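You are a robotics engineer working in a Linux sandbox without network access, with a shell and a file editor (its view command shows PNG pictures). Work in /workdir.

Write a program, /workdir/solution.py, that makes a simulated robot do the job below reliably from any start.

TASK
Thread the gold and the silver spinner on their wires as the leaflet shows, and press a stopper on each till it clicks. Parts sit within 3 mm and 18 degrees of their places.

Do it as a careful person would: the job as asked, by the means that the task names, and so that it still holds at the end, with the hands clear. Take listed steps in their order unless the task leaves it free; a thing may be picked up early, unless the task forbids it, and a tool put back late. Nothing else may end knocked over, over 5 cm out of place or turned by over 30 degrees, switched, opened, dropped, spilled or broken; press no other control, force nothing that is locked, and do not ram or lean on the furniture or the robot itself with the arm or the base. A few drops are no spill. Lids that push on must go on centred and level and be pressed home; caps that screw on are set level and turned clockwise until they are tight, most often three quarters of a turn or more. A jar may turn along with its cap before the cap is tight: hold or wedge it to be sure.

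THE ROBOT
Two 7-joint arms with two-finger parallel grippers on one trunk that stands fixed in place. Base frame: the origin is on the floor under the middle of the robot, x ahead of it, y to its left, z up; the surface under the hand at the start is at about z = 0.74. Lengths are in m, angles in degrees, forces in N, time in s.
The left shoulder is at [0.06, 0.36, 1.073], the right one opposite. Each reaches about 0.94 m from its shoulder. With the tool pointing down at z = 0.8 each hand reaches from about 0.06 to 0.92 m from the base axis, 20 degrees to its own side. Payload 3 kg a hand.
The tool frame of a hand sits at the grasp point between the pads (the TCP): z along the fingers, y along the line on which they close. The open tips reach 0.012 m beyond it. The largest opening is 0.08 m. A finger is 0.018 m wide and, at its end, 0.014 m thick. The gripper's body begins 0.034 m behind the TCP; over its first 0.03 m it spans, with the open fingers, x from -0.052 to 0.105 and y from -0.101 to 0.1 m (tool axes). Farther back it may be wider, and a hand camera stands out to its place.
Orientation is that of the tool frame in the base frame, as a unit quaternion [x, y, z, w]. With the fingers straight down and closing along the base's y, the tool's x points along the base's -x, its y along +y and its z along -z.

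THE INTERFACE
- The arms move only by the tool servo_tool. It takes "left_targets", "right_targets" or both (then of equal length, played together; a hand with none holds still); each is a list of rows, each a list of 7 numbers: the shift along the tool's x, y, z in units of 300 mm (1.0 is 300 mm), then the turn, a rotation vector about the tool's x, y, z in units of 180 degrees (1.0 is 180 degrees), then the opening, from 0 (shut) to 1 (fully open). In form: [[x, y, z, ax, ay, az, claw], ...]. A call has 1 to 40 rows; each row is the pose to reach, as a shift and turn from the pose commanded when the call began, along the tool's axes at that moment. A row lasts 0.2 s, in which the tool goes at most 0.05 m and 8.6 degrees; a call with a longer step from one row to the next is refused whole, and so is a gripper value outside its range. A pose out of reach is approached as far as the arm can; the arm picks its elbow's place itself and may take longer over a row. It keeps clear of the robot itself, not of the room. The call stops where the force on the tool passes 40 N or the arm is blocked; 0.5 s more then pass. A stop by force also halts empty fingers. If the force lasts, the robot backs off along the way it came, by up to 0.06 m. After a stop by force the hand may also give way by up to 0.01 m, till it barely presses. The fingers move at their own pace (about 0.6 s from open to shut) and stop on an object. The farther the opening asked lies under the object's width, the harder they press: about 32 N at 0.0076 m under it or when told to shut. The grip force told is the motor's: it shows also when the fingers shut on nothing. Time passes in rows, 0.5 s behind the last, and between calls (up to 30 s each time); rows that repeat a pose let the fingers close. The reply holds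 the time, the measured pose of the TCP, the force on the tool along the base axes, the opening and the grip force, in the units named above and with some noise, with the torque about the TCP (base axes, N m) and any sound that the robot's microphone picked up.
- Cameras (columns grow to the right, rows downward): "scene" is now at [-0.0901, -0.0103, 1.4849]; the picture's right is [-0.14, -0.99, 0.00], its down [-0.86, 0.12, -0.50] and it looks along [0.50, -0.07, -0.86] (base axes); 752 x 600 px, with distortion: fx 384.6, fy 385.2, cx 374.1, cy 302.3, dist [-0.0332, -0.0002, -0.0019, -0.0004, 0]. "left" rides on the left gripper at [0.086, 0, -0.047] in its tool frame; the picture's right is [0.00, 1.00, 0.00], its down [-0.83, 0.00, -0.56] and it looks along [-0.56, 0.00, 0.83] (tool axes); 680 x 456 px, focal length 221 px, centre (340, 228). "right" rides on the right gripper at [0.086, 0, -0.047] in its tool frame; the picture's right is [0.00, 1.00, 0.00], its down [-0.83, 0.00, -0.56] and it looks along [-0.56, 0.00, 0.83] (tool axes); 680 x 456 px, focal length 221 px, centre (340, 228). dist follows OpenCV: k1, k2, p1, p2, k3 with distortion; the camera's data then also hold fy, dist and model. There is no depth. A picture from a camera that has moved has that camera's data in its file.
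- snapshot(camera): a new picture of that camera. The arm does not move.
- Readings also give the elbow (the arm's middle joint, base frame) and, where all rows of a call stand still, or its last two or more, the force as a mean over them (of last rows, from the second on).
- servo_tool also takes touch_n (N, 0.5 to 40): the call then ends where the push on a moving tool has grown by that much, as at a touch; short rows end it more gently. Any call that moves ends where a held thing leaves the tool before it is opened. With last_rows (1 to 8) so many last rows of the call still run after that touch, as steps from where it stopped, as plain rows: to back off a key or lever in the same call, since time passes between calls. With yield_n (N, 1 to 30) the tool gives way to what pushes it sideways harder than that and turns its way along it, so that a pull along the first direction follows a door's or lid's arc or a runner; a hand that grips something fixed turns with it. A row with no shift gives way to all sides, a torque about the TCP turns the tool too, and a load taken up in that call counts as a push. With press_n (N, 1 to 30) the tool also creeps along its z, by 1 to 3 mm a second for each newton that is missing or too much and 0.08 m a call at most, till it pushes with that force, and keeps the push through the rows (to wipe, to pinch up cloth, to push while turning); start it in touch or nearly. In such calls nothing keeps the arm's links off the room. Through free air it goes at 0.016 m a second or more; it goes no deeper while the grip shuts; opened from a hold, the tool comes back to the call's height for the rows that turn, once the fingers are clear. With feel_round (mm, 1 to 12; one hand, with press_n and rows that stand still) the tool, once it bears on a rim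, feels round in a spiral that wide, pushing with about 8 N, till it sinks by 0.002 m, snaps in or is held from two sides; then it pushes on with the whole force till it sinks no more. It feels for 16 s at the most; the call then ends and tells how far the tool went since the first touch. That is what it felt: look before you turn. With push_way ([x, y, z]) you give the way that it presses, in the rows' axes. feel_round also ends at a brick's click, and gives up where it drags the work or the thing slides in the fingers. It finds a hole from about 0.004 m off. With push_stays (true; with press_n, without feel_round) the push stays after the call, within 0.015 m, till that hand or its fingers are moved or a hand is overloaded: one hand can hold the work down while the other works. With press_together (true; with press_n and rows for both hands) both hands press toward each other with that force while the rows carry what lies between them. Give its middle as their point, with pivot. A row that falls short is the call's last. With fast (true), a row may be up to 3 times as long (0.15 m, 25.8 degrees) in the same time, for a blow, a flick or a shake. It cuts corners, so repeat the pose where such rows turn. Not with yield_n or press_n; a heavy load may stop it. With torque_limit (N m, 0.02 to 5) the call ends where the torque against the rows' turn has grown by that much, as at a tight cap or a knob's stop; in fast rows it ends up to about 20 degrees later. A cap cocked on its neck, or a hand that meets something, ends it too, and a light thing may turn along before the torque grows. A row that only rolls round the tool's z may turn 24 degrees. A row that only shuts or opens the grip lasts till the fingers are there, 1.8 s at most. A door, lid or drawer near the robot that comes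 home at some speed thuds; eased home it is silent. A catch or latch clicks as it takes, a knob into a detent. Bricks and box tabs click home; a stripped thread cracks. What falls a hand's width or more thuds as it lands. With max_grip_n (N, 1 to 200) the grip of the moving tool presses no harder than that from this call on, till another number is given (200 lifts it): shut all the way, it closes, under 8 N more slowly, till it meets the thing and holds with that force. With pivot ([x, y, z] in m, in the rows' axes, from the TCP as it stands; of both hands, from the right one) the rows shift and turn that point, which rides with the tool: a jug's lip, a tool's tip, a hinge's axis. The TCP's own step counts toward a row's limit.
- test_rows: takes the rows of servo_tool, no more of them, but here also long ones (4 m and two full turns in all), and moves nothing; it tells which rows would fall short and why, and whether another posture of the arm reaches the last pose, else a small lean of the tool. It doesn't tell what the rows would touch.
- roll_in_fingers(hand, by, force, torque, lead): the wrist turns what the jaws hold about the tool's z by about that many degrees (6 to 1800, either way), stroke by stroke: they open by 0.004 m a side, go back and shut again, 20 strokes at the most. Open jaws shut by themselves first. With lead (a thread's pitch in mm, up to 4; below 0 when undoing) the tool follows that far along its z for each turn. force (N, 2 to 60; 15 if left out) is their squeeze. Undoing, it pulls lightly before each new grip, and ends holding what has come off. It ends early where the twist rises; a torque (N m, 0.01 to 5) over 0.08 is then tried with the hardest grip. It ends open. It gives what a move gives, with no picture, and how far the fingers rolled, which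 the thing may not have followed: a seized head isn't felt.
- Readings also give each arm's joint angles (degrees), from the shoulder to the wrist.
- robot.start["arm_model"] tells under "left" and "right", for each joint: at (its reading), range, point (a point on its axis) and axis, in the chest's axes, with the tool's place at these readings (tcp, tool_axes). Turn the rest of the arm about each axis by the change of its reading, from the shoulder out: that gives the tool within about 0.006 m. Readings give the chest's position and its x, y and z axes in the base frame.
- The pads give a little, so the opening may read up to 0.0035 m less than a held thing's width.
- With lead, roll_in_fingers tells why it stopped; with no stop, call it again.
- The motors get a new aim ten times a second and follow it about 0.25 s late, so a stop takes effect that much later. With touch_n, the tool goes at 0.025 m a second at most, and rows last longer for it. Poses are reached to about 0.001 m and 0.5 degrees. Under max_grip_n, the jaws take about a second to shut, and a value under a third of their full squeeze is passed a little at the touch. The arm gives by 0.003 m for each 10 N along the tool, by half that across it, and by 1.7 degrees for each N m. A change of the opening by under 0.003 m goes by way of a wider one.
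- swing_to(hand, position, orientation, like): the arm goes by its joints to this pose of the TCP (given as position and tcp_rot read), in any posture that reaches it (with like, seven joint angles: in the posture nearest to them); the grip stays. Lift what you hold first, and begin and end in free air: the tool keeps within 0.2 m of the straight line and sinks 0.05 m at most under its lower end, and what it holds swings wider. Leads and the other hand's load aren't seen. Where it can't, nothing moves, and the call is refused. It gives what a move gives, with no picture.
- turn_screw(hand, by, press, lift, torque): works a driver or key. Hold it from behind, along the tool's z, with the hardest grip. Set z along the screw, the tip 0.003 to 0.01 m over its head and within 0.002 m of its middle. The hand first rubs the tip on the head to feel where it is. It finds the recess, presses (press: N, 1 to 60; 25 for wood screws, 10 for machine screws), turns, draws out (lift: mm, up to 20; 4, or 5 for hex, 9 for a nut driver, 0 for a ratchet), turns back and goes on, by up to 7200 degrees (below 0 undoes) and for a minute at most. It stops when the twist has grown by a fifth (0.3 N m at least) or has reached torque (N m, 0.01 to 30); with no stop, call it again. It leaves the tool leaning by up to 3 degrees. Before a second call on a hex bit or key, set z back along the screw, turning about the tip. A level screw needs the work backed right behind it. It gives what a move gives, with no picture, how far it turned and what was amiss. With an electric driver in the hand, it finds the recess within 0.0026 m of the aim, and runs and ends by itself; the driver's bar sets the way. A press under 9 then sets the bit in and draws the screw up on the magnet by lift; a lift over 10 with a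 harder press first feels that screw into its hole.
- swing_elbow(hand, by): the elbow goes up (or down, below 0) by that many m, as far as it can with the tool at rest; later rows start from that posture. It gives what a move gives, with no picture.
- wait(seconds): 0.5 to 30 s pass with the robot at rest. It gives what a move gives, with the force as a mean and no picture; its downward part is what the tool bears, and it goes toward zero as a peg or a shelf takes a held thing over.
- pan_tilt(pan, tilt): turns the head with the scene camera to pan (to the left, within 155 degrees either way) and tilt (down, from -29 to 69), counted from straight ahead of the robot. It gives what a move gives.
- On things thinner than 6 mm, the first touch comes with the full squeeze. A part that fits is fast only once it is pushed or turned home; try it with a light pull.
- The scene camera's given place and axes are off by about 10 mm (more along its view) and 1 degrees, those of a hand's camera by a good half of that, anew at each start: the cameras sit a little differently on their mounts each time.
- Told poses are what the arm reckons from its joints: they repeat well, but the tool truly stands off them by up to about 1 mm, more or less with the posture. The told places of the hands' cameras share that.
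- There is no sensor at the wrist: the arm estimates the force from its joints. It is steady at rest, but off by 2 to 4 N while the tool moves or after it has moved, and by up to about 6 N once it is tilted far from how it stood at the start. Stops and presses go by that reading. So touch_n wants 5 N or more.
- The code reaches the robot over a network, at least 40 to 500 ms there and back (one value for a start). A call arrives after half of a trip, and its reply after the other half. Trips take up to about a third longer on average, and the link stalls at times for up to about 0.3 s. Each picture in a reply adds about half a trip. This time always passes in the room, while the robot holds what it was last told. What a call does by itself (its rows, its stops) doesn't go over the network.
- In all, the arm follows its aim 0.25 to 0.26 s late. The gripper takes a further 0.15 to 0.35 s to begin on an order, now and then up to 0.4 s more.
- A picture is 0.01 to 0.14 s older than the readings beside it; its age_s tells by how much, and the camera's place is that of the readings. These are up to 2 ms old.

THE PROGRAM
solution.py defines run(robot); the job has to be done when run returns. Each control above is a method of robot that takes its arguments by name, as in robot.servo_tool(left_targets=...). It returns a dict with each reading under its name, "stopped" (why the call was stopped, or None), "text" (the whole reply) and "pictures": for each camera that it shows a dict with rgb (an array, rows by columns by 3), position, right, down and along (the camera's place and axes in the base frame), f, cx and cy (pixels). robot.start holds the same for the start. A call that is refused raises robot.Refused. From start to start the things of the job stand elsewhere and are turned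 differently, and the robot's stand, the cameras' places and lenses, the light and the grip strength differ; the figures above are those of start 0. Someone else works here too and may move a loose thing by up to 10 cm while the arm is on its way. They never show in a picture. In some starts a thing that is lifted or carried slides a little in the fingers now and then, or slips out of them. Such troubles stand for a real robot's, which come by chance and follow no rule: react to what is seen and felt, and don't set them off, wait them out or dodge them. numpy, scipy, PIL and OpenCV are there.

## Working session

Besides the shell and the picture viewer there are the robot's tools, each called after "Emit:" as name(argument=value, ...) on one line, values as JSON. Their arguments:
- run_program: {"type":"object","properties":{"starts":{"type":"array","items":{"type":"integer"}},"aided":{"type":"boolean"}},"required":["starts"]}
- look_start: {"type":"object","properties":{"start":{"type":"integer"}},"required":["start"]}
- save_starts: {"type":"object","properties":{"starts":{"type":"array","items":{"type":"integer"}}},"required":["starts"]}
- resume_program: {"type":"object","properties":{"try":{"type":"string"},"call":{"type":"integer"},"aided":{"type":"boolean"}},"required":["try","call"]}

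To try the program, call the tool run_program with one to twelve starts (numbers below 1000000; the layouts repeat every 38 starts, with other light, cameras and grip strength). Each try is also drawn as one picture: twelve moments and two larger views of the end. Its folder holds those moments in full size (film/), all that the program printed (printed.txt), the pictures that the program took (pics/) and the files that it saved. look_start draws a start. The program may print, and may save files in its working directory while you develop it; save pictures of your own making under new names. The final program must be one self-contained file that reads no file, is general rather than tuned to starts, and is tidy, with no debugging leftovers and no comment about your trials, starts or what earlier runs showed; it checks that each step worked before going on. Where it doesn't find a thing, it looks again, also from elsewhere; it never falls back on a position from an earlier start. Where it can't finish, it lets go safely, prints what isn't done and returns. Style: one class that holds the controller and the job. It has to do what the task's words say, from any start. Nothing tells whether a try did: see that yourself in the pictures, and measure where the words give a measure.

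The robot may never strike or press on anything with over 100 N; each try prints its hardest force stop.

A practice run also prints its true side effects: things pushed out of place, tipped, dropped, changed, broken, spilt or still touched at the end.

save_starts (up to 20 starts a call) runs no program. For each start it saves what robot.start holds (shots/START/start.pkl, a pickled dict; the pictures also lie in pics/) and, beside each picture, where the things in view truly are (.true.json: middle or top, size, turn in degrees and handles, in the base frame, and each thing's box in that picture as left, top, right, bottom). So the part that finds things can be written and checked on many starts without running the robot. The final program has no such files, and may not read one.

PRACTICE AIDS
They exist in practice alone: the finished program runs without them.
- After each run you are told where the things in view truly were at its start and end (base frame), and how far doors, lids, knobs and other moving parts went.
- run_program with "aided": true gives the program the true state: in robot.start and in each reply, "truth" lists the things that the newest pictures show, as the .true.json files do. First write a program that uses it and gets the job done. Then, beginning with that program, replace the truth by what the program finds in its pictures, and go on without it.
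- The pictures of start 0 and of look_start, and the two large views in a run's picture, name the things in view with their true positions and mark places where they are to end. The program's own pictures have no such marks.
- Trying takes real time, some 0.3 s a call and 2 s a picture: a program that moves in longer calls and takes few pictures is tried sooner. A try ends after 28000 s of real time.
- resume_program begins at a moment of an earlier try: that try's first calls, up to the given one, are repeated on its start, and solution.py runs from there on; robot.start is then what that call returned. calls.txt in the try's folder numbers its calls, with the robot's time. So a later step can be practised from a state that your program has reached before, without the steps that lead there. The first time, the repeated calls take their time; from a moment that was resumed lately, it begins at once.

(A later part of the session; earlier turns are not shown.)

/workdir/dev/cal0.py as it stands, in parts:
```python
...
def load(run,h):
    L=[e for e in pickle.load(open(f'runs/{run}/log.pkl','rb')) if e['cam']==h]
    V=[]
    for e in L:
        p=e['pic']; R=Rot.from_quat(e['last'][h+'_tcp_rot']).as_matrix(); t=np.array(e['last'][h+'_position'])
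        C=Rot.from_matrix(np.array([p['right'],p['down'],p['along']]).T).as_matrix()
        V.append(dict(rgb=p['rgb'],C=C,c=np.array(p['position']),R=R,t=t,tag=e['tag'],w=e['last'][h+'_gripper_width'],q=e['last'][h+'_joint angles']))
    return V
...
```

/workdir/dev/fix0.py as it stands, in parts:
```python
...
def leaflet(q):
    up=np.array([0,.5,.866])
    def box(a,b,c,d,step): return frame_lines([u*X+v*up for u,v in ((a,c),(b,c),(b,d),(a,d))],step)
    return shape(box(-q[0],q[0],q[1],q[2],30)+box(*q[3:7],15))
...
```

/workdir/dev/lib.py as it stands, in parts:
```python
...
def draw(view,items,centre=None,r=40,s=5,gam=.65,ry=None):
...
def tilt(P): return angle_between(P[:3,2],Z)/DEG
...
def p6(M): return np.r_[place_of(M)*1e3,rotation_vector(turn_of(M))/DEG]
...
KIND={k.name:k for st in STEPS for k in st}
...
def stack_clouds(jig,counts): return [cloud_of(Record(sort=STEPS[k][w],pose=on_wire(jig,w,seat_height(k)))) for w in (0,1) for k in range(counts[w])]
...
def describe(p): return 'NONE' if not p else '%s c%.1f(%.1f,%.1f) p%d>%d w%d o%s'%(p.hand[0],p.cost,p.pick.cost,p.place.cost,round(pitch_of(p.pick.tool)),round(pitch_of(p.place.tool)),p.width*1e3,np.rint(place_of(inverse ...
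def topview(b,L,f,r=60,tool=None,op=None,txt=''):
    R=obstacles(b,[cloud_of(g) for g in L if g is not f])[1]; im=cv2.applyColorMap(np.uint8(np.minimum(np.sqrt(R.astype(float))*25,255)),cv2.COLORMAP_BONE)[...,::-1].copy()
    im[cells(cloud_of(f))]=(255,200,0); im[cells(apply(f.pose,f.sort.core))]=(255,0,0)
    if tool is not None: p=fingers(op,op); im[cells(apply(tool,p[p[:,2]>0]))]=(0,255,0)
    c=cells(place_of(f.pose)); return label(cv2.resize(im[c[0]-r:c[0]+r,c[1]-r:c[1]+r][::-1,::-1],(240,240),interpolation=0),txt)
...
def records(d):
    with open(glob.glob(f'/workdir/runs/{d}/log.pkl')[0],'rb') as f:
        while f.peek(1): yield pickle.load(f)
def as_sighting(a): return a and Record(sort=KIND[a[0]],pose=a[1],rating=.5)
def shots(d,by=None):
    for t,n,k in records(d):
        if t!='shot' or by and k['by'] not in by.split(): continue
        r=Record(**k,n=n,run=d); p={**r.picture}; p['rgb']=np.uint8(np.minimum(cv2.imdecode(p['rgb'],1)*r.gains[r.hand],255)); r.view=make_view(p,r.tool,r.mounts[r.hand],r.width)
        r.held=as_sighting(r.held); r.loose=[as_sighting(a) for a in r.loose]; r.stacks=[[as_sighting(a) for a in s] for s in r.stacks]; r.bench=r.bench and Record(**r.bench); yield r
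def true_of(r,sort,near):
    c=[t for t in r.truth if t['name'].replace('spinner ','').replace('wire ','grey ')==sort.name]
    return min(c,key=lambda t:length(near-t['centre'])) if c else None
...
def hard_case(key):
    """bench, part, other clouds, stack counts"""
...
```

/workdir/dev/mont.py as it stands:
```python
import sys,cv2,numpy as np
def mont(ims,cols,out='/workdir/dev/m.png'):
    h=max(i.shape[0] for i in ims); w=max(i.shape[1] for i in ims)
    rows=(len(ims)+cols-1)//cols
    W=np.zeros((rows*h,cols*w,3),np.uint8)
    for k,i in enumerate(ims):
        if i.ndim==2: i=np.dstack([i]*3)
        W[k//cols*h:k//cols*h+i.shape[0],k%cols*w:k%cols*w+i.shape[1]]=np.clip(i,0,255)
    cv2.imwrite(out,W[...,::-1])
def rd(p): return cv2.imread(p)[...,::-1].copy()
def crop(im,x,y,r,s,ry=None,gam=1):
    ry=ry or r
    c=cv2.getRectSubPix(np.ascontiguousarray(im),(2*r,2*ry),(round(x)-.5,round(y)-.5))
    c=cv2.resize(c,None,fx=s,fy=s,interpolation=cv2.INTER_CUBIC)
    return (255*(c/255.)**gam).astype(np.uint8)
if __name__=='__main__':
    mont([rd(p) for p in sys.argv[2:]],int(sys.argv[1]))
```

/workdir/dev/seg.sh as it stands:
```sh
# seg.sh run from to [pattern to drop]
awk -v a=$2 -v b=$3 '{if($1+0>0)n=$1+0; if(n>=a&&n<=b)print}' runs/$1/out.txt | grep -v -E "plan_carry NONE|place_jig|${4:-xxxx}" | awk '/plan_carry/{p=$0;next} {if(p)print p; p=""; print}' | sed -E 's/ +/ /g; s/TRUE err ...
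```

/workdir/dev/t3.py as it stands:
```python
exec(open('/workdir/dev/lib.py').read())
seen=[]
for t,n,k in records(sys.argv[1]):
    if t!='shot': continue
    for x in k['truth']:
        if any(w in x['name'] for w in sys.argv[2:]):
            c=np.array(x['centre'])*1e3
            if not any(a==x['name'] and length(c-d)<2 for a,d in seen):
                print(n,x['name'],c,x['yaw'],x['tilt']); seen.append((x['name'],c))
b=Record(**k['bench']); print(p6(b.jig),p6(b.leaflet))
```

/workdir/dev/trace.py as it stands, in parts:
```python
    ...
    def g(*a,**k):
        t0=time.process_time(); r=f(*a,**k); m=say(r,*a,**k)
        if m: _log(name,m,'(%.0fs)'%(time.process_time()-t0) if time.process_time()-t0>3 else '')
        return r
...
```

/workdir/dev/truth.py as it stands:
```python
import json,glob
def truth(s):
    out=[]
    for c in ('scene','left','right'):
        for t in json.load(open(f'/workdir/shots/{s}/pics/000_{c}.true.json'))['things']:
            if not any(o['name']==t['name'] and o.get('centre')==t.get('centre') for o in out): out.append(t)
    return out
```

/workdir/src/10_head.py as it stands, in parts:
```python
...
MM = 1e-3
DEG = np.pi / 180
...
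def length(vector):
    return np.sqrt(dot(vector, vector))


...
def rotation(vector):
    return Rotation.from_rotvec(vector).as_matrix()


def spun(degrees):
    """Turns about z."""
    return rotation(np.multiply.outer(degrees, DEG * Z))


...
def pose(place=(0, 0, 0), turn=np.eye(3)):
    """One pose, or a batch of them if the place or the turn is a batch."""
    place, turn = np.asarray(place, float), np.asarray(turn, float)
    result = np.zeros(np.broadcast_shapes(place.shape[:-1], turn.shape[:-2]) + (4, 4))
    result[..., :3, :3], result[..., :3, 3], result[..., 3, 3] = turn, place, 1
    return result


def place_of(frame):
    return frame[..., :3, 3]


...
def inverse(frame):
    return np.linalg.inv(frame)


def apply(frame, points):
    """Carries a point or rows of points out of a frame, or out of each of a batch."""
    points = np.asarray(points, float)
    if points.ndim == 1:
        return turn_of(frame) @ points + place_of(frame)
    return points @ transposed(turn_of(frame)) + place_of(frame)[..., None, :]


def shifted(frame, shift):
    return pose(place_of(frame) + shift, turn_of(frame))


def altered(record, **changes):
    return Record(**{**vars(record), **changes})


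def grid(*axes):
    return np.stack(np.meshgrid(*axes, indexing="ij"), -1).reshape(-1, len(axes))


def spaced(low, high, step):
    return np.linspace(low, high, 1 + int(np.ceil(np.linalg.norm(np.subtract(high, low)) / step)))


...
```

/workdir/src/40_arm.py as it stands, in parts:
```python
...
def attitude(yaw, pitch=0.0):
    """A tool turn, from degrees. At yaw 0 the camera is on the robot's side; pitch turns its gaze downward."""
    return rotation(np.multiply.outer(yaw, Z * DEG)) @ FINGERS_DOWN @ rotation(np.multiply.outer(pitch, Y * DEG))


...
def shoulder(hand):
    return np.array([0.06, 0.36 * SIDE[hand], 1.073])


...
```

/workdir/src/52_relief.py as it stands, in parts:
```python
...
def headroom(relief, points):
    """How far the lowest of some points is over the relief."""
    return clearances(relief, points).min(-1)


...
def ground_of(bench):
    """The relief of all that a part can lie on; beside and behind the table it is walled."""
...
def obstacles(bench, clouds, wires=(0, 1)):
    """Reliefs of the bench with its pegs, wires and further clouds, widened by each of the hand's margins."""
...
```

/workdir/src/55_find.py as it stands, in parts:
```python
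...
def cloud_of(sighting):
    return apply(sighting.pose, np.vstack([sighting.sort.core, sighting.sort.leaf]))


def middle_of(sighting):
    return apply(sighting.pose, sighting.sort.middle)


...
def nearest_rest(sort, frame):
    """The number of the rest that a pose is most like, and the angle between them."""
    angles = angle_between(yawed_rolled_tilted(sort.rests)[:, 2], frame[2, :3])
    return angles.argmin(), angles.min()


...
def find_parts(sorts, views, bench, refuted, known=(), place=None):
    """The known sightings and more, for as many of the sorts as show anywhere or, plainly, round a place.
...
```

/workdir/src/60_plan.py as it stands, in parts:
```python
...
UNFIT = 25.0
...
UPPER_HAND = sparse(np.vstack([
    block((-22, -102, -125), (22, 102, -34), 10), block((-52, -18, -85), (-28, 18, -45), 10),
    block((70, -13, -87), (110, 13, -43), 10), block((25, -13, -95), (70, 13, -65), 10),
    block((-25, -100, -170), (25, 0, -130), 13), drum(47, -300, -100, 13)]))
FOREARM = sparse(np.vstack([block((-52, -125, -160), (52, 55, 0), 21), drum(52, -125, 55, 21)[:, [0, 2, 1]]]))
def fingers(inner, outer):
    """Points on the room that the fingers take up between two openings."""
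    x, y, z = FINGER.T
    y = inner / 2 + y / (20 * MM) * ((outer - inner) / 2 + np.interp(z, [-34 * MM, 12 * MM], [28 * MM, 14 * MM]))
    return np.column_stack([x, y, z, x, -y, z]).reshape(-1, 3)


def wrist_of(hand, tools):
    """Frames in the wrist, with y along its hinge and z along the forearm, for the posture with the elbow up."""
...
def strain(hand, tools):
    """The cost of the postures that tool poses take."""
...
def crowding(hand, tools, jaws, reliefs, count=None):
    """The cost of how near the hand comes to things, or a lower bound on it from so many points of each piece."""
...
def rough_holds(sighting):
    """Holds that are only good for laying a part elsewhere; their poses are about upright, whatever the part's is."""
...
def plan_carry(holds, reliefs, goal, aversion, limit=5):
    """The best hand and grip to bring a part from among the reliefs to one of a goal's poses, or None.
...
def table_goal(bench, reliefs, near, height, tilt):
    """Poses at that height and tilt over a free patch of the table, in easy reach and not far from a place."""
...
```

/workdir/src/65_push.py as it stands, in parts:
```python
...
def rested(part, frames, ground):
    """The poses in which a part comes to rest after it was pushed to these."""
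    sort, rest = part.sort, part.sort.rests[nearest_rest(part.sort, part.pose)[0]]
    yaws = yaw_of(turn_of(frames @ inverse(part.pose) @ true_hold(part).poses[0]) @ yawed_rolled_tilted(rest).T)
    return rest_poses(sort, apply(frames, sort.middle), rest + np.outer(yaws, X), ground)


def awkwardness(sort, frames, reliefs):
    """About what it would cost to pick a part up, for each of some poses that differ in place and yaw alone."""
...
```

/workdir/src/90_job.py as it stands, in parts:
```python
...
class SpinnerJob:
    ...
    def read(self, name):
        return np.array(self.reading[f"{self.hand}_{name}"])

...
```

```bash
cd /workdir && cat > dev/v34.py <<'E'
exec(open('/workdir/dev/lib.py').read())
I=[]
for key in ('031_start78:gold:427','031_start80:grey:827','031_start84:nickel:438','031_start96:silver:449'):
    s,name,n=key.split(':'); 
    R=[r for r in shots(s) if int(n)-12<=r.n<=int(n)+0]
    sort=[k for k in KIND.values() if k.name.startswith(name)][0]
    b=R[-1].bench; b.ground=ground_of(b)
    t=[true_of(r,sort,np.array([.9,.2,.74])) for r in R]; t=[x for x in t if x][-1]
    V=[r.view for r in R[-3:]]
    F=find_parts([sort],V,b,[],[g for g in R[-1].loose if g.sort is not sort],np.array(t['centre']))
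    f=[g for g in F if g.sort is sort][0]; print(key,t,p6(f.pose),tilt(f.pose),nearest_rest(sort,f.pose),f.rating)
    pickle.dump(({k:v for k,v in vars(b).items() if k!='ground'},[(g.sort.name,g.pose) for g in F],[len(x) for x in R[-1].stacks]),open(f'dev/cases/h{s[9:]}.pkl','wb'))
    I.append(topview(b,F,f,r=90,txt=key))
    I+=[draw(v,[(sort.shape,f.pose)],r=30,s=4,centre=middle_of(f)) for v in V]
mont(I,4)
E
OMP_NUM_THREADS=1 python dev/v34.py
```

```text
031_start78:gold:427 {'name': 'gold spinner blade', 'centre': [0.569, 0.145, 0.749], 'size': [0.035, 0.024, 0.04], 'yaw': -150.0, 'tilt': 87, 'foot_top_z': [0.73, 0.767]} [ 587.98  139.35  743.99  -56.36  105.2  -124.72] 87.25124848577485 (np.int64(2), np.float64(0.021079722790209657)) 0.302552287918195
031_start80:grey:827 {'name': 'wire stopper', 'centre': [0.905, 0.172, 0.746], 'size': [0.012, 0.012, 0.013], 'yaw': 63.0, 'tilt': 90, 'foot_top_z': [0.738, 0.753]} [904.64 172.34 746.19 114.2  -24.   114.2 ] 89.99999999988025 (np.int64(1), np.float64(2.0000333891527342e-06)) 0.3876947823641225Traceback (most recent call last):
  File "/workdir/dev/v34.py", line 7, in <module>
    b=R[-1].bench; b.ground=ground_of(b)
      ~^^^^
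IndexError: list index out of range
```

View /workdir/dev/m.png

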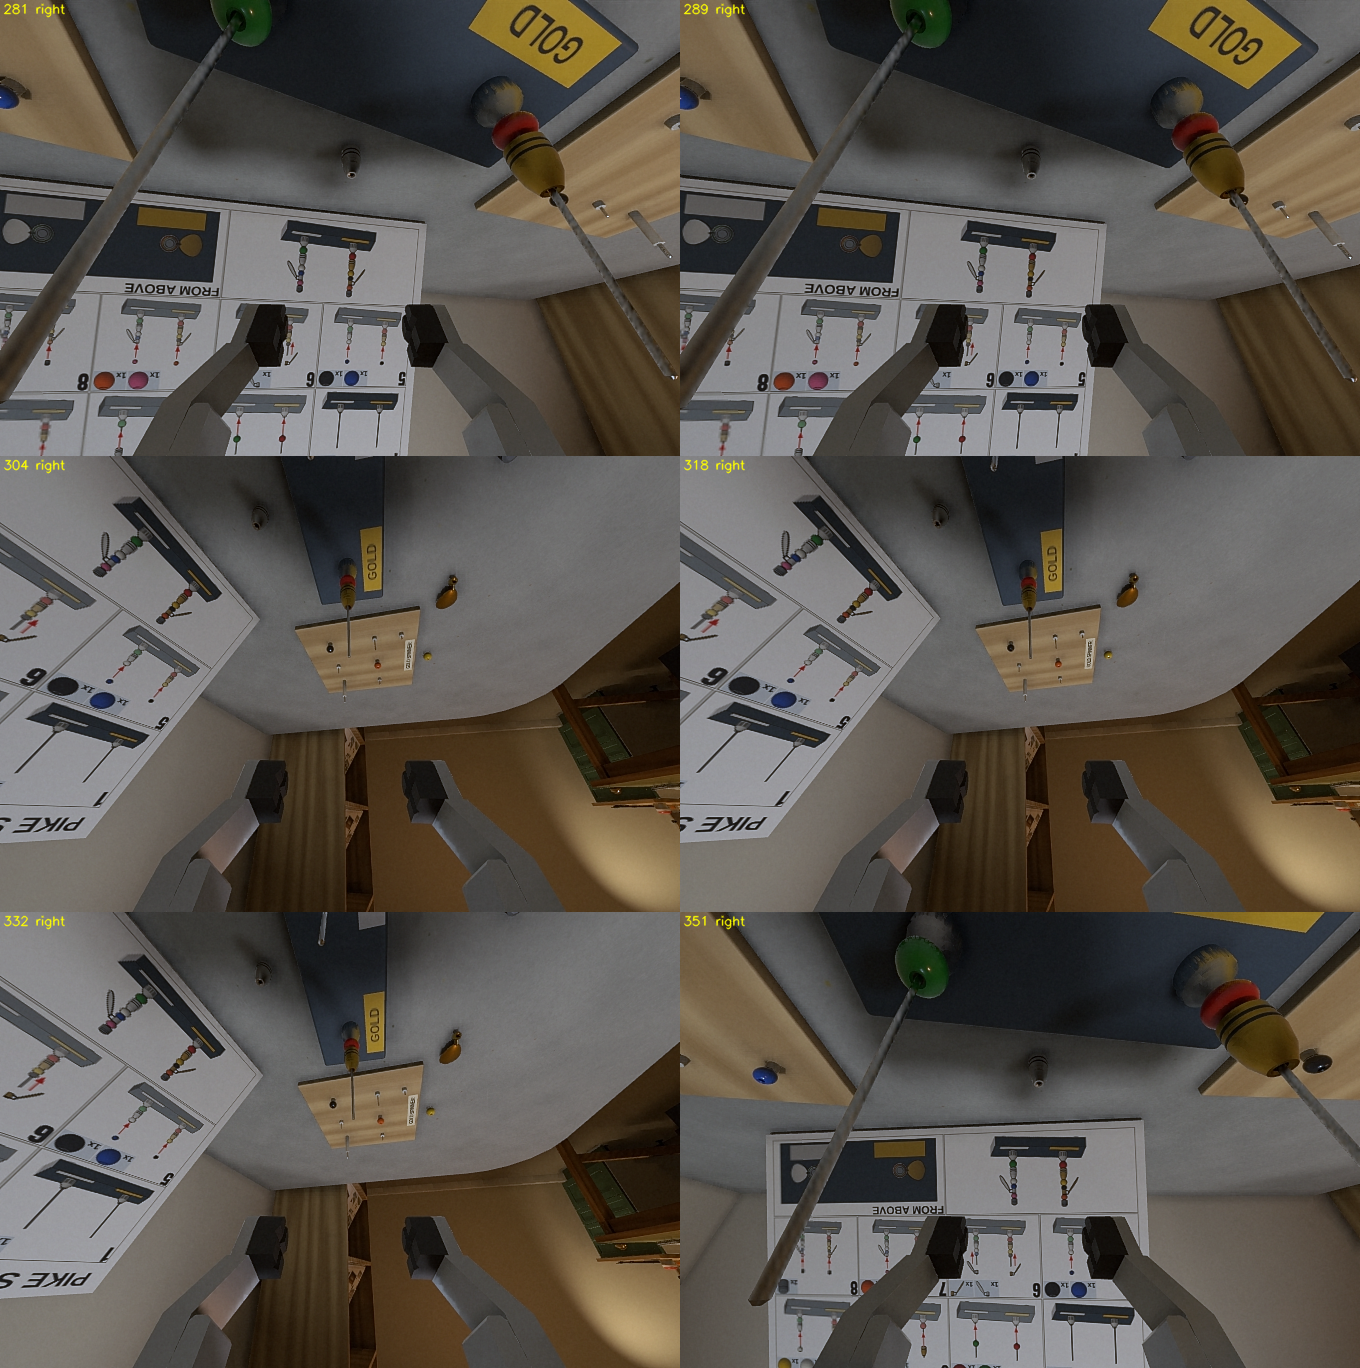

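```bash
cd /workdir && sed -i "s/nickel:438/nickel:447/; s/silver:449/silver:457/" dev/v34.py && OMP_NUM_THREADS=1 python dev/v34.py; W=170 sh dev/seg.sh 031_start96 425 580 "fit_jig|sight_|creep" | head -70;  OMP_NUM_THREADS=1 python dev/t3.py 031_start96 "silver spinner bl"
```

```text
031_start78:gold:427 {'name': 'gold spinner blade', 'centre': [0.569, 0.145, 0.749], 'size': [0.035, 0.024, 0.04], 'yaw': -150.0, 'tilt': 87, 'foot_top_z': [0.73, 0.767]} [ 587.98  139.35  743.99  -56.36  105.2  -124.72] 87.25124848577485 (np.int64(2), np.float64(0.021079722790209657)) 0.302552287918195
031_start80:grey:827 {'name': 'wire stopper', 'centre': [0.905, 0.172, 0.746], 'size': [0.012, 0.012, 0.013], 'yaw': 63.0, 'tilt': 90, 'foot_top_z': [0.738, 0.753]} [904.64 172.34 746.19 114.2  -24.   114.2 ] 89.99999999988025 (np.int64(1), np.float64(2.0000333891527342e-06)) 0.3876947823641225
031_start84:nickel:447 {'name': 'nickel spinner body', 'centre': [0.847, 0.028, 0.746], 'size': [0.014, 0.014, 0.026], 'yaw': 104.0, 'tilt': 90, 'foot_top_z': [0.737, 0.756]} [846.34  27.7  747.06  10.34 -89.57  10.34] 89.9999999989625 (np.int64(1), np.float64(2.0000888986069337e-06)) 0.5260715453244957
031_start96:silver:457 {'name': 'silver spinner blade', 'centre': [0.756, -0.115, 0.744], 'size': [0.035, 0.024, 0.04], 'yaw': -107.0, 'tilt': 40, 'foot_top_z': [0.718, 0.771]} [ 757.07  -91.89  747.87  -31.89  -30.64 -100.3 ] 38.504160296228186 (np.int64(0), np.float64(0.07364989439087548)) 0.4352426661665113
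 443 618 ===== silver blade
 445 622 plan_push NONE (23s)
 445 622 plan_shove NONE 
Setback: there is no way to grip the silver blade.
 447 650 ===== silver blade
 456 660 find_parts 5 of 1 grey:0.44 silv:0.31 (71s)
 456 660 plan_push NONE (26s)
 456 660 plan_shove NONE 
Setback: there is no way to grip the silver blade.
 458 694 ===== silver blade
 469 710 find_parts 5 of 1 grey:0.44 silv:0.29 (77s)
 469 710 plan_push NONE (24s)
 469 710 plan_shove NONE 
Setback: there is no way to grip the silver blade.
 471 743 ===== silver blade
 482 760 find_parts 5 of 1 grey:0.44 silv:0.28 (74s)
 482 760 plan_push NONE (23s)
 482 760 plan_shove NONE 
Setback: there is no way to grip the silver blade.
 484 793 ===== silver blade
 495 810 find_parts 4 of 1 grey:0.44 (74s)
 532 899 find_parts 5 of 5 silv:0.44 grey:0.38 (186s)
 532 899 plan_push r c1.6 o6 lean5 by [ -15.1 -109.6] -> [ 743.7 -190.8 746.1] t38 y-151 (24s)
 534 899 choose_plan push 7.0 (25s)
 537 933 sight 0.54/0.54 b0.74 [762.3 -96.8 745.1] t42 y-108 E [ 0.2 -0.7 -0.9] t40 y-107 
 540 936 sight 0.54/0.49 b1.43 [761.4 -96.1 746.8] t41 y-106 E [-0.4 -0.1 0.6] t40 y-107 
 543 939 sight 0.56/0.55 b1.92 [761.2 -95.9 747.2] t41 y-107 E [-0.5 0.1 0.9] t40 y-107 
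 548 948 sight 0.51/0.29 b2.01 [761.4 -96.2 746.9] t41 y-107 E [-0.3 -0.2 0.7] t40 y-107 
 548 948 plan_push r c1.7 o6 lean4 by [ -14.2 -115.9] -> [ 742.6 -197.8 746.9] t41 y-175 (22s)
 550 948 choose_plan push 7.1 (23s)
 553 978 sight 0.52/0.52 b2.70 [761.3 -96.2 746.9] t41 y-107 E [-0.3 -0.1 0.7] t40 y-107 
 556 982 sight 0.53/0.54 b3.49 [761.3 -96.2 746.9] t41 y-107 E [-0.3 -0.1 0.6] t40 y-107 
 559 985 sight 0.53/0.47 b4.12 [761.5 -96.2 746.8] t41 y-107 E [-0.2 -0.1 0.6] t40 y-107 
 559 985 plan_push r c1.3 o6 lean5 by [ -22.5 -115.5] -> [ 736.9 -198.1 746.8] t41 y-154 (25s)
 561 985 choose_plan push 6.9 (26s)
 574 1034 ===== silver blade
4 silver spinner blade [ 756. -115.  744.] -107.0 40
578 silver spinner blade [ 721. -215.  744.] -132.0 40
620 silver spinner blade [ 490. -174.  919.] -135.0 1
622 silver spinner blade [ 489. -177.  885.] -135.0 1
639 silver spinner blade [ 490. -174.  840.] -143.0 9
[ 542.58 -133.84  740.     -0.      0.   -142.04] [ 802.37 -114.1   740.      0.      0.    -91.71]
```

View /workdir/dev/m.png

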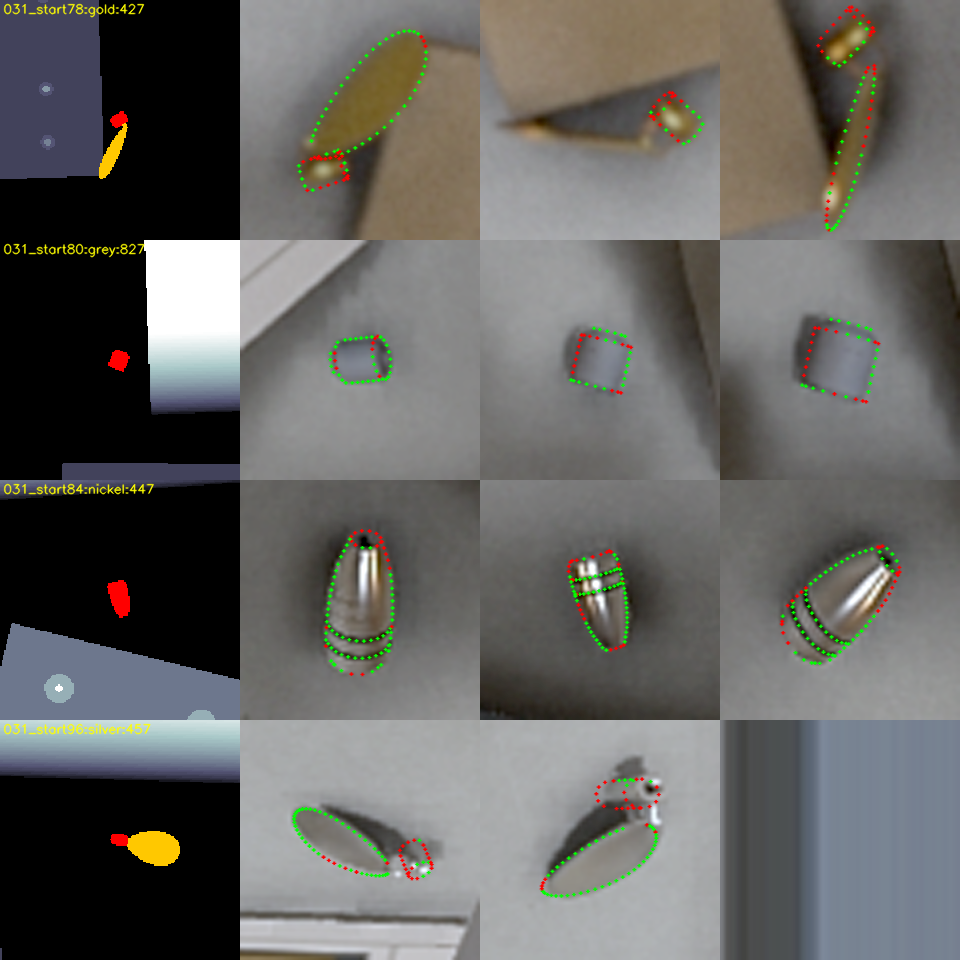

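```bash
cd /workdir && cat >> dev/lib.py <<'E'
def hcase(s,name):
    b,L,cnt=pickle.load(open(f'/workdir/dev/cases/h{s}.pkl','rb')); b=Record(**b); b.ground=ground_of(b); L=[as_sighting(a) for a in L]
    f=[f for f in L if f.sort.name.startswith(name)][-1]
    return b,f,L,obstacles(b,[cloud_of(g) for g in L if g is not f]+stack_clouds(b.jig,cnt))
def parts_of(hand,T,jaws,R):
    tips,upper=apply(T,jaws),apply(T,UPPER_HAND); w=wrist_of(hand,T)
    return 'strain %.1f reach %.0f tips %.1f upper %.1f arm %.1f'%(strain(hand,T),length(place_of(w)-shoulder(hand))*1e3,headroom(R[1],tips)*1e3,headroom(R[6],upper)*1e3,headroom(R[14],apply(w,FOREARM))*1e3)
E
cat > dev/v35.py <<'E'
exec(open('/workdir/dev/lib.py').read())
b,f,L,R=hcase(80,'grey')
yaw,pitch,roll,off=grid(np.arange(0,360,7.5),spaced(-60,60,5),spaced(-20,20,10),[-6,0,6]).T
T=pose(place_of(f.pose),attitude(yaw,pitch)@rotation(np.outer(roll*DEG,X)))@pose((np.outer(off,X)-9*Z)*MM)
J=fingers(.014,.021); s=strain('left',T); ok=np.flatnonzero(s<40); c=s[ok]+np.array([crowding('left',T[i],J,R) for i in ok])
for k in np.argsort(c)[:14]: i=ok[k]; print('%.1f'%c[k],yaw[i],pitch[i],roll[i],off[i],parts_of('left',T[i],J,R))
for k in np.argsort(c+1e4*(roll[ok]!=0))[:6]: i=ok[k]; print('%.1f'%c[k],yaw[i],pitch[i],roll[i],off[i],parts_of('left',T[i],J,R))
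b,f,L,R=hcase(96,'silver'); print(cloud_of(f)[:,2].max())
fr=rested(f,shifted(f.pose,np.array([[0,-.1,0],[-.05,-.1,0]])),R[1]); print(awkwardness(f.sort,fr,R))
E
OMP_NUM_THREADS=1 python dev/v35.py; cat src/52_relief.py src/25_kit.py;  W=170 sh dev/seg.sh 031_start84 195 440 "fit_jig|sight|creep|NONE" | head -70
```

```text
35.0 105.0 45.0 10.0 6.0 strain 8.1 reach 719 tips -1.0 upper 2.5 arm 23.0
53.4 105.0 55.0 10.0 6.0 strain 7.2 reach 719 tips -0.4 upper -2.8 arm 4.3
55.4 105.0 40.0 10.0 6.0 strain 12.7 reach 720 tips -1.3 upper -0.8 arm 36.4
73.1 127.5 55.0 -10.0 6.0 strain 27.7 reach 724 tips -0.4 upper -2.8 arm 8.5
80.2 307.5 -30.0 0.0 0.0 strain 23.4 reach 723 tips -0.9 upper -3.8 arm 68.9
102.1 105.0 35.0 10.0 6.0 strain 23.2 reach 723 tips -1.4 upper -5.4 arm 51.1
117.8 142.5 50.0 -20.0 6.0 strain 18.8 reach 721 tips -3.3 upper -2.5 arm 9.4
136.6 127.5 60.0 -10.0 6.0 strain 19.4 reach 722 tips -0.0 upper -8.6 arm -0.3
144.7 105.0 50.0 10.0 6.0 strain 6.6 reach 719 tips -0.7 upper -11.2 arm 12.4
148.8 142.5 55.0 -20.0 6.0 strain 7.2 reach 718 tips -2.7 upper -5.9 arm -1.2
151.4 105.0 60.0 10.0 6.0 strain 10.5 reach 720 tips -0.0 upper -9.5 arm -1.7
153.0 322.5 -30.0 0.0 6.0 strain 2.0 reach 708 tips -3.9 upper -6.8 arm 67.9
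154.3 315.0 -30.0 0.0 6.0 strain 3.3 reach 713 tips -3.9 upper -6.8 arm 65.5
161.0 307.5 -30.0 0.0 6.0 strain 10.0 reach 720 tips -3.9 upper -6.8 arm 65.9
80.2 307.5 -30.0 0.0 0.0 strain 23.4 reach 723 tips -0.9 upper -3.8 arm 68.9
153.0 322.5 -30.0 0.0 6.0 strain 2.0 reach 708 tips -3.9 upper -6.8 arm 67.9
154.3 315.0 -30.0 0.0 6.0 strain 3.3 reach 713 tips -3.9 upper -6.8 arm 65.5
161.0 307.5 -30.0 0.0 6.0 strain 10.0 reach 720 tips -3.9 upper -6.8 arm 65.9
175.2 120.0 50.0 0.0 6.0 strain 5.9 reach 716 tips 2.0 upper -14.1 arm 10.7
200.7 307.5 -35.0 0.0 0.0 strain 4.5 reach 717 tips -1.4 upper -14.3 arm 49.3
0.7550740542998375
[1926.35    0.09]
# ---------------------------------------------------------------- the bench as a relief
# A relief holds, for each square millimetre of the floor plan, how many millimetres things rise over the table.

RELIEF_ORIGIN, RELIEF_SIZE, WALL = np.array([0.0, -0.9]), (1300, 1800), 255
PIN, COLLAR = turned([(1.3, 0), (0, 0)]), turned([(4, 15), (0, 15)])


def cells(points):
    index = np.clip(np.rint((points[..., :2] - RELIEF_ORIGIN) / MM).astype(np.int32), 0, np.subtract(RELIEF_SIZE, 1))
    return index[..., 0], index[..., 1]


def heaped(relief, clouds):
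    """The relief with clouds of points heaped on it."""
    relief = relief.copy()
    for points in clouds:
        np.maximum.at(relief, cells(points), np.uint8(np.clip(np.rint((points[..., 2] - TABLE) / MM), 0, WALL)))
    return relief


def clearances(relief, points):
    level = relief[cells(points)]
    return points[..., 2] - TABLE - np.where(level == WALL, 1.0, level * MM)


def headroom(relief, points):
    """How far the lowest of some points is over the relief."""
    return clearances(relief, points).min(-1)


def peg_tops(bench):
    return np.vstack([apply(board, PEGS * [mirror, 1, 1] * MM) for board, mirror in zip(bench.boards, (-1, 1))])


def ground_of(bench):
    """The relief of all that a part can lie on; beside and behind the table it is walled."""
    relief = np.full(RELIEF_SIZE, WALL, np.uint8)
    corners = apply(bench.table, [(-1.2, -0.6, 0), (0.4, -0.6, 0), (0.4, 0.6, 0), (-1.2, 0.6, 0)])
    cv2.fillConvexPoly(relief, np.transpose(cells(corners)[::-1]).astype(np.int32), 0)
    sheet = block((-212, 0, 0), (212, 0, 320), 0.7) @ np.array([X, Y, LEAFLET_UP])
    return heaped(relief, [apply(bench.leaflet, sheet), apply(bench.jig, block((-100, -37.5, 25), (100, 37.5, 25), 0.7)),
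                           apply(np.array(bench.boards), block((-100, -90, 9), (100, 90, 9), 0.7)),
                           COLLAR + peg_tops(bench)[:, None] * [1, 1, 0] + TABLE * Z])


def with_jig(bench, jig):
    return altered(bench, jig=jig, ground=ground_of(altered(bench, jig=jig)))


def obstacles(bench, clouds, wires=(0, 1)):
    """Reliefs of the bench with its pegs, wires and further clouds, widened by each of the hand's margins."""
    tops = peg_tops(bench)[:, None]
    posts = tops[tops[:, 0, 2] > TABLE + 50 * MM] + turned([(3.5, -14), (0, -14)])
    chucks = [apply(on_wire(bench.jig, wire, CHUCK_TOP), turned([(9.5, 0), (0, 0)])) for wire in (0, 1)]
    tips = [apply(on_wire(bench.jig, wire, WIRE_TIP), PIN) for wire in wires]
    relief = heaped(bench.ground, [PIN + tops, posts, *chucks, *tips, *clouds])
    return {margin: cv2.dilate(relief, cv2.getStructuringElement(cv2.MORPH_ELLIPSE, (2 * margin + 1,) * 2))
            for margin in (1, 3, 6, 14)}


# ---------------------------------------------------------------- the bench

def pads_shape(opening):
    edges = np.array([[(9.5, 2, 9.1), (9.5, 7, 9.1)], [(9.5, 9.08, 7), (9.5, 9.08, -4.5)],
                      [(7.5, 8.15, -5.9), (-6.5, 8.15, -5.9)], [(-8.1, 2, -5.9), (-8.1, 7, -5.9)]])
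    return shape([row for side in (-1, 1) for start, end in (edges + Y * opening / 2 / MM) * [1, side, 1]
                  for row in line(start, end, 6)])


def leaflet_panel(left, right, bottom, top, step):
    return frame_lines([u * X + v * LEAFLET_UP for u, v in ((left, bottom), (right, bottom), (right, top), (left, top))],
                       step)


WIRE_X, WIRE_TIP, CHUCK_TOP = 55 * MM, 143 * MM, 47 * MM
LEAFLET_UP = rotation(-30 * DEG * X) @ Z
# The pegs of the right board in millimetres (x, y, top); the left board mirrors them.
PEGS = np.array([(-60, 45, 28), (0, -25, 28), (0, 45, 28), (55, 45, 60), (-60, -25, 38), (60, -25, 27), (-60, -65, 29)])

TABLE_SHAPE = shape(line((-400, -590, 0), (-400, 440, 0), 30) + line((-240, 600, 0), (380, 600, 0), 20)
                    + line((-390, -600, 0), (380, -600, 0), 20))
LEAFLET_SHAPE = shape(leaflet_panel(-210.5, 210.5, 5.5, 320, 30) + leaflet_panel(9.3, 192.4, 16, 84.8, 15))
BOARD_SHAPE = shape(rectangle(0, 0, 7, 99.8, 89.6, 12) + rectangle(0, -79.2, 7.6, 42.7, 7.2, 12))


 200 422 set_jaws width 12.7 F[-1.6 2.6 0.1] 
 242 491 ===== nickel body
 242 491 plan_carry l c16.9(15.8,0.9) p30>30 w13 o[-0. 6.] 
 242 491 plan_shove r c18.8 to [758.2 35.5 740. ] t0 y-96 (40s)
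 246 528 choose_plan shove 14.3 (51s)
 250 536 plan_carry l c18.4(16.3,1.3) p30>30 w13 o[-1.5 7. ] 
 250 536 plan_shove r c23.7 to [757.1 24.8 740. ] t0 y-96 (39s)
 252 536 choose_plan shove 15.9 (52s)
 265 595 plan_nudge [778.4 18.9 740. ] t0 y-96 l c10.9 lean18 to [765.4 20.3 740. ] t0 y-90 
 274 615 ! row 5 (left hand): F changed by as much as was asked None [853.6 99.3 774. ] [-1.0, 1.5, -1.3]
Setback: the fingers met something on their way down.
 276 621 ===== nickel body
 276 621 plan_carry l c17.5(15.9,0.7) p30>30 w13 o[-1.5 7. ] 
 276 621 plan_shove r c19.0 to [757.3 25. 740. ] t0 y-96 (27s)
 280 658 choose_plan shove 16.3 (32s)
 284 666 plan_carry l c18.4(16.2,1.3) p30>30 w13 o[-1.5 7. ] 
 284 666 plan_shove r c19.9 to [757.3 25. 740. ] t0 y-96 (31s)
 286 666 choose_plan shove 16.6 (37s)
 299 722 ===== nickel body
 299 722 plan_push r c20.7 o78 lean19 by [ 27.7 -116.8] -> [876.2 -86.2 752.8] t0 y38 (14s)
 301 722 choose_plan push 13.4 (15s)
 310 757 plan_push r c13.8 o78 lean19 by [ 26.2 -107.9] -> [874. -86.1 753.1] t0 y-6 (12s)
 312 757 choose_plan push 11.1 (14s)
 325 799 ===== nickel body
 337 825 find_parts 11 of 1 
 337 825 plan_push r c37.3 o78 lean17 by [-16.7 34.8] -> [847.3 6.7 746.8] t90 y58 (12s)
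 339 825 plan_carry r c15.1(10.1,1.3) p50>50 w15 o[-6. 7.] 
 339 825 choose_plan push 20.9 (21s)
 351 873 plan_push r c36.2 o78 lean20 by [-15.1 34.8] -> [848.7 6.6 746.8] t90 y63 (12s)
 353 873 plan_carry r c16.1(11.2,1.3) p50>50 w15 o[-6. 7.] 
 353 873 choose_plan push 20.6 (20s)
 362 912 plan_push r c34.9 o78 lean20 by [-17.3 35.1] -> [848.4 4.7 746.8] t90 y45 (12s)
 364 912 plan_carry r c16.0(11.1,1.3) p50>50 w15 o[-6. 7.] 
 364 912 choose_plan push 20.1 (20s)
 376 957 ===== nickel body
 392 992 find_parts 11 of 1 
 392 992 plan_push r c48.1 o78 lean19 by [-12.8 37.5] -> [847.7 20.4 747. ] t90 y-156 (12s)
 394 992 plan_carry r c10.0(3.6,0.9) p40>40 w15 o[-6. 7.] 
 394 992 choose_plan push 26.5 (21s)
 409 1048 plan_push r c46.3 o78 lean18 by [-10.6 42.7] -> [848.4 22.8 746.9] t90 y-160 (12s)
 411 1048 plan_carry r c10.1(3.4,0.9) p40>40 w15 o[-4.5 9. ] 
 411 1048 choose_plan push 25.9 (22s)
 421 1091 plan_push r c45.3 o78 lean22 by [-12.7 41.3] -> [848.2 22.6 746.8] t90 y-149 (11s)
 423 1091 plan_carry r c9.9(3.2,0.9) p40>40 w15 o[-4.5 9. ] 
 423 1091 choose_plan push 25.6 (20s)
 435 1136 ===== nickel body
```

```bash
cd /workdir && cat > dev/v36.py <<'E'
exec(open('/workdir/dev/lib.py').read())
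for d in sorted(glob.glob('runs/02[0-8]_*')+glob.glob('runs/03*')):
    P=[]
    try:
        for t,n,k in records(os.path.basename(d)):
            if t=='shot': P+=[(*x['centre'],x['yaw']) for x in k['truth'] if 'leaflet' in x['name']]; 
            if t=='shot' and P and len(P)==1: X=[x for x in k['truth'] if 'leaflet' in x['name']] or X
    except Exception as e: pass
    if len(set(P))>1: print(d,sorted(set(P)))
print(X)
E
time OMP_NUM_THREADS=1 python dev/v36.py; grep -h "blocked" runs/02[3-8]*/out.txt runs/03*/out.txt | grep '!' | cut -c1-150 | head -20; df -h /workdir | tail -1
```

```text
runs/022_start20 [(0.889, 0.71, 1.093, -90.0), (0.901, -0.119, 0.873, -92.0)]
runs/023_start20 [(0.889, 0.71, 1.093, -90.0), (0.901, -0.119, 0.873, -92.0)]
runs/031_start111 [(0.938, 0.81, 0.793, -90.0), (0.939, -0.185, 0.873, -95.0)]
runs/031_start96 [(0.888, 0.71, 1.093, -90.0), (0.902, -0.118, 0.873, -92.0)]
[{'name': 'spinner leaflet', 'centre': [0.967, 0.052, 0.873], 'size': [0.42, 0.193, 0.265], 'yaw': -88.0, 'tilt': 0, 'foot_top_z': [0.74, 1.005]}]
 483   759   ! row 3 (right hand): the arm was blocked (forearm on something ou None [828.8 -21.2 767.5] [0.4, 1.7, 0.6]
 555   896   ! row 3 (right hand): the arm was blocked (forearm on something ou None [828.7 -21.2 766.7] [-1.9, 1.3, 1.0]
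 618  1000   ! row 3 (right hand): the arm was blocked (forearm on something ou None [828.8 -21.4 766.7] [-0.4, 2.1, -0.3]
 680  1107   ! row 3 (right hand): the arm was blocked (forearm on something ou None [829.  -21.  767.3] [-0.6, 1.7, 0.2]
 744  1215   ! row 2 (right hand): the arm was blocked (forearm on something ou None [829.1 -22.1 767.2] [-0.2, 1.3, -0.2]
 807  1320   ! row 2 (right hand): the arm was blocked (forearm on something ou None [828.8 -21.9 767.6] [-1.4, 2.9, 0.3]
 869  1426   ! row 3 (right hand): the arm was blocked (forearm on something ou None [828.5 -21.  766.7] [-0.8, 1.8, 0.1]
 932  1531   ! row 3 (right hand): the arm was blocked (forearm on something ou None [830.  -21.7 766.8] [-2.5, 2.1, 0.2]
1018  1684   ! row 3 (right hand): the arm was blocked (forearm on something ou None [829.3 -22.4 766.3] [-1.4, 1.6, 0.4]
1079  1787   ! row 3 (right hand): the arm was blocked (forearm on something ou None [829.1 -22.3 766.5] [-1.3, 0.6, 0.3]
 801  1371   ! row 5 (left hand): the arm was blocked (forearm on something out None [903.1 100.  791.5] [-0.5, -0.4, 0.4]
 816  1403   ! row 4 (left hand): the arm was blocked (forearm on something out None [894.5 104.3 790.9] [-0.1, -0.8, 0.0]
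 405   683   ! row 4 (left hand): the arm was blocked None [817.5 -15.  781.1] [0.8, 2.8, 0.2]
/dev/vda        252G   12G   70G  15% /
real	0m6.669s
user	0m2.092s
sys	0m3.900s
```

View /workdir/runs/031_start80/film.png

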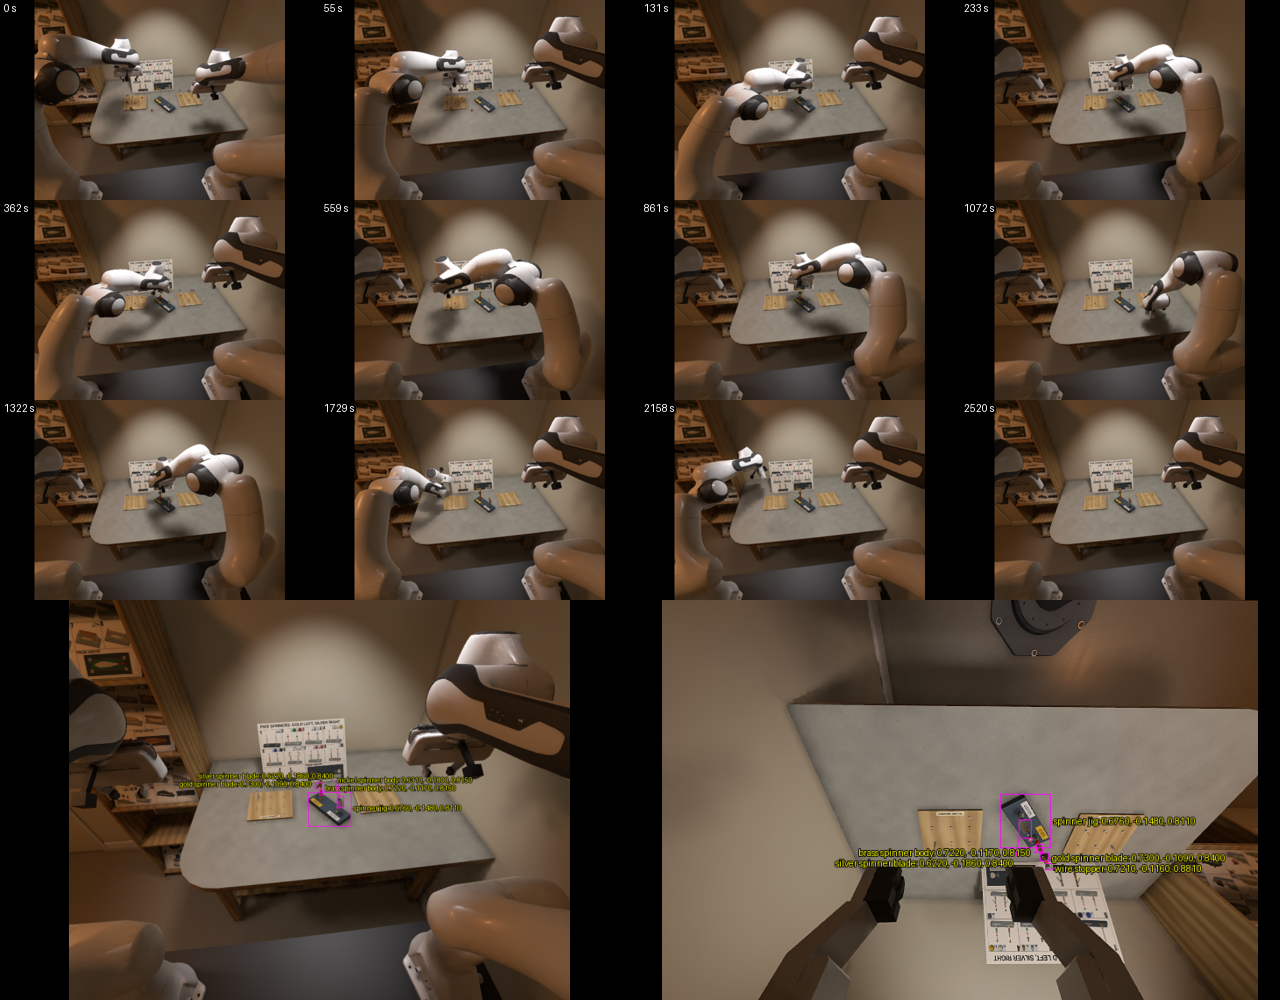

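```bash
cd /workdir && cat > dev/v37.py <<'E'
exec(open('/workdir/dev/lib.py').read())
def get(key):
    if key[0]=='h':
        s,name=key[1:].split(':'); b,L,cnt=pickle.load(open(f'/workdir/dev/cases/h{s}.pkl','rb')); b=Record(**b); L=[as_sighting(a) for a in L]
        f=[f for f in L if f.sort.name.startswith(name)][-1]; return b,f,[cloud_of(g) for g in L if g is not f],cnt
    return hard_case(key)
for key in sys.argv[1:]:
    b,f,C,cnt=get(key); print(key,'part in leaflet frame',apply(inverse(b.leaflet),middle_of(f))*1e3,'leaflet in table',place_of(inverse(b.table)@b.leaflet)*1e3,'jig',p6(b.jig))
    for name,M in (('as is',pose()),('back 20',pose([0,.02,0])),('back 42',pose([0,.042,0])),('left end',pose([0,.035,0],spun(-14))),('right end',pose([0,.035,0],spun(14))),('gone',pose([0,.3,0]))):
        b2=altered(b,leaflet=b.leaflet@M); b2.ground=ground_of(b2); R=obstacles(b2,C+stack_clouds(b.jig,cnt))
        g=table_goal(b2,R,place_of(f.pose),.02,0)
        print('  ',name,describe(plan_carry(rough_holds(f)[:1],R,g,lambda h,t:0,UNFIT)))
E
OMP_NUM_THREADS=1 python dev/v37.py 37:silver 8:nickel 8:red h80:grey h84:nickel h96:silver 3:gold 11:gold 6:silver
```

```text
37:silver part in leaflet frame [ 39.95 -20.94   2.38] leaflet in table [163.29  23.09  -0.  ] jig [644.83  -7.13 740.     0.    -0.   -80.96]
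   as is NONE
   back 20 NONE
   back 42 NONE
   left end NONE
   right end NONE
   gone NONE
8:nickel part in leaflet frame [-102.35  -76.93   13.35] leaflet in table [137.58 -93.61   0.  ] jig [776.11   0.36 740.     0.     0.   -95.72]
   as is NONE
   back 20 NONE
   back 42 NONE
   left end NONE
   right end NONE
   gone NONE
8:red part in leaflet frame [-11.98 -43.41   6.83] leaflet in table [137.58 -93.61   0.  ] jig [776.11   0.36 740.     0.     0.   -95.72]
   as is NONE
   back 20 NONE
   back 42 NONE
   left end NONE
   right end NONE
   gone NONE
h80:grey part in leaflet frame [-235.74   40.46    6.19] leaflet in table [125.15  82.09   0.  ] jig [ 676.67 -147.37  740.      0.      0.   -144.8 ]
   as is NONE
   back 20 NONE
   back 42 l c9.7(5.8,0.5) p40>40 w17 o[-4.  9.]
   left end l c6.3(2.2,0.5) p40>40 w17 o[-6.  8.]
   right end NONE
   gone l c6.3(2.2,0.5) p40>40 w17 o[-6.  8.]
h84:nickel part in leaflet frame [-125.61  -81.86    7.06] leaflet in table [139.25 -94.03   0.  ] jig [ 766.13   19.93  740.     -0.      0.   -103.99]
   as is NONE
   back 20 NONE
   back 42 NONE
   left end NONE
   right end NONE
   gone NONE
h96:silver part in leaflet frame [ -1.53 -49.73   4.67] leaflet in table [178.47  31.3   -0.  ] jig [ 543.27 -131.08  740.     -0.      0.   -142.15]
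   as is NONE
   back 20 r c7.0(2.5,0.2) p-20>-20 w9 o[6. 8.]
   back 42 r c2.2(0.5,0.2) p-20>-20 w9 o[5. 6.]
   left end r c3.0(2.3,0.1) p0>0 w9 o[3. 5.]
   right end r c3.3(0.4,0.2) p-20>-20 w9 o[6. 6.]
   gone r c1.0(0.3,0.1) p0>0 w9 o[3. 5.]
3:gold part in leaflet frame [-17.34 -47.72   6.89] leaflet in table [168.89 116.96   0.  ] jig [ 703.8  -129.26  740.      0.      0.      3.69]
   as is NONE
   back 20 NONE
   back 42 NONE
   left end NONE
   right end NONE
   gone NONE
11:gold part in leaflet frame [-98.85 -54.38   4.33] leaflet in table [171.94 -14.26   0.  ] jig [ 667.57 -125.44  740.     -0.     -0.   -159.29]
   as is NONE
   back 20 NONE
   back 42 NONE
   left end NONE
   right end NONE
   gone NONE
6:silver part in leaflet frame [120.25 -45.1    5.13] leaflet in table [154.96 -42.59   0.  ] jig [564.08  20.93 740.    -0.    -0.    97.05]
   as is r c20.7(15.4,0.4) p20>20 w9 o[6. 9.]
   back 20 r c8.0(4.0,0.3) p10>10 w9 o[6. 8.]
   back 42 r c2.5(0.6,0.3) p0>0 w9 o[5. 6.]
   left end r c7.1(4.1,0.3) p0>0 w9 o[-6.  6.]
   right end r c1.8(0.4,0.3) p0>0 w9 o[3. 6.]
   gone r c1.8(0.4,0.3) p0>0 w9 o[3. 6.]
```

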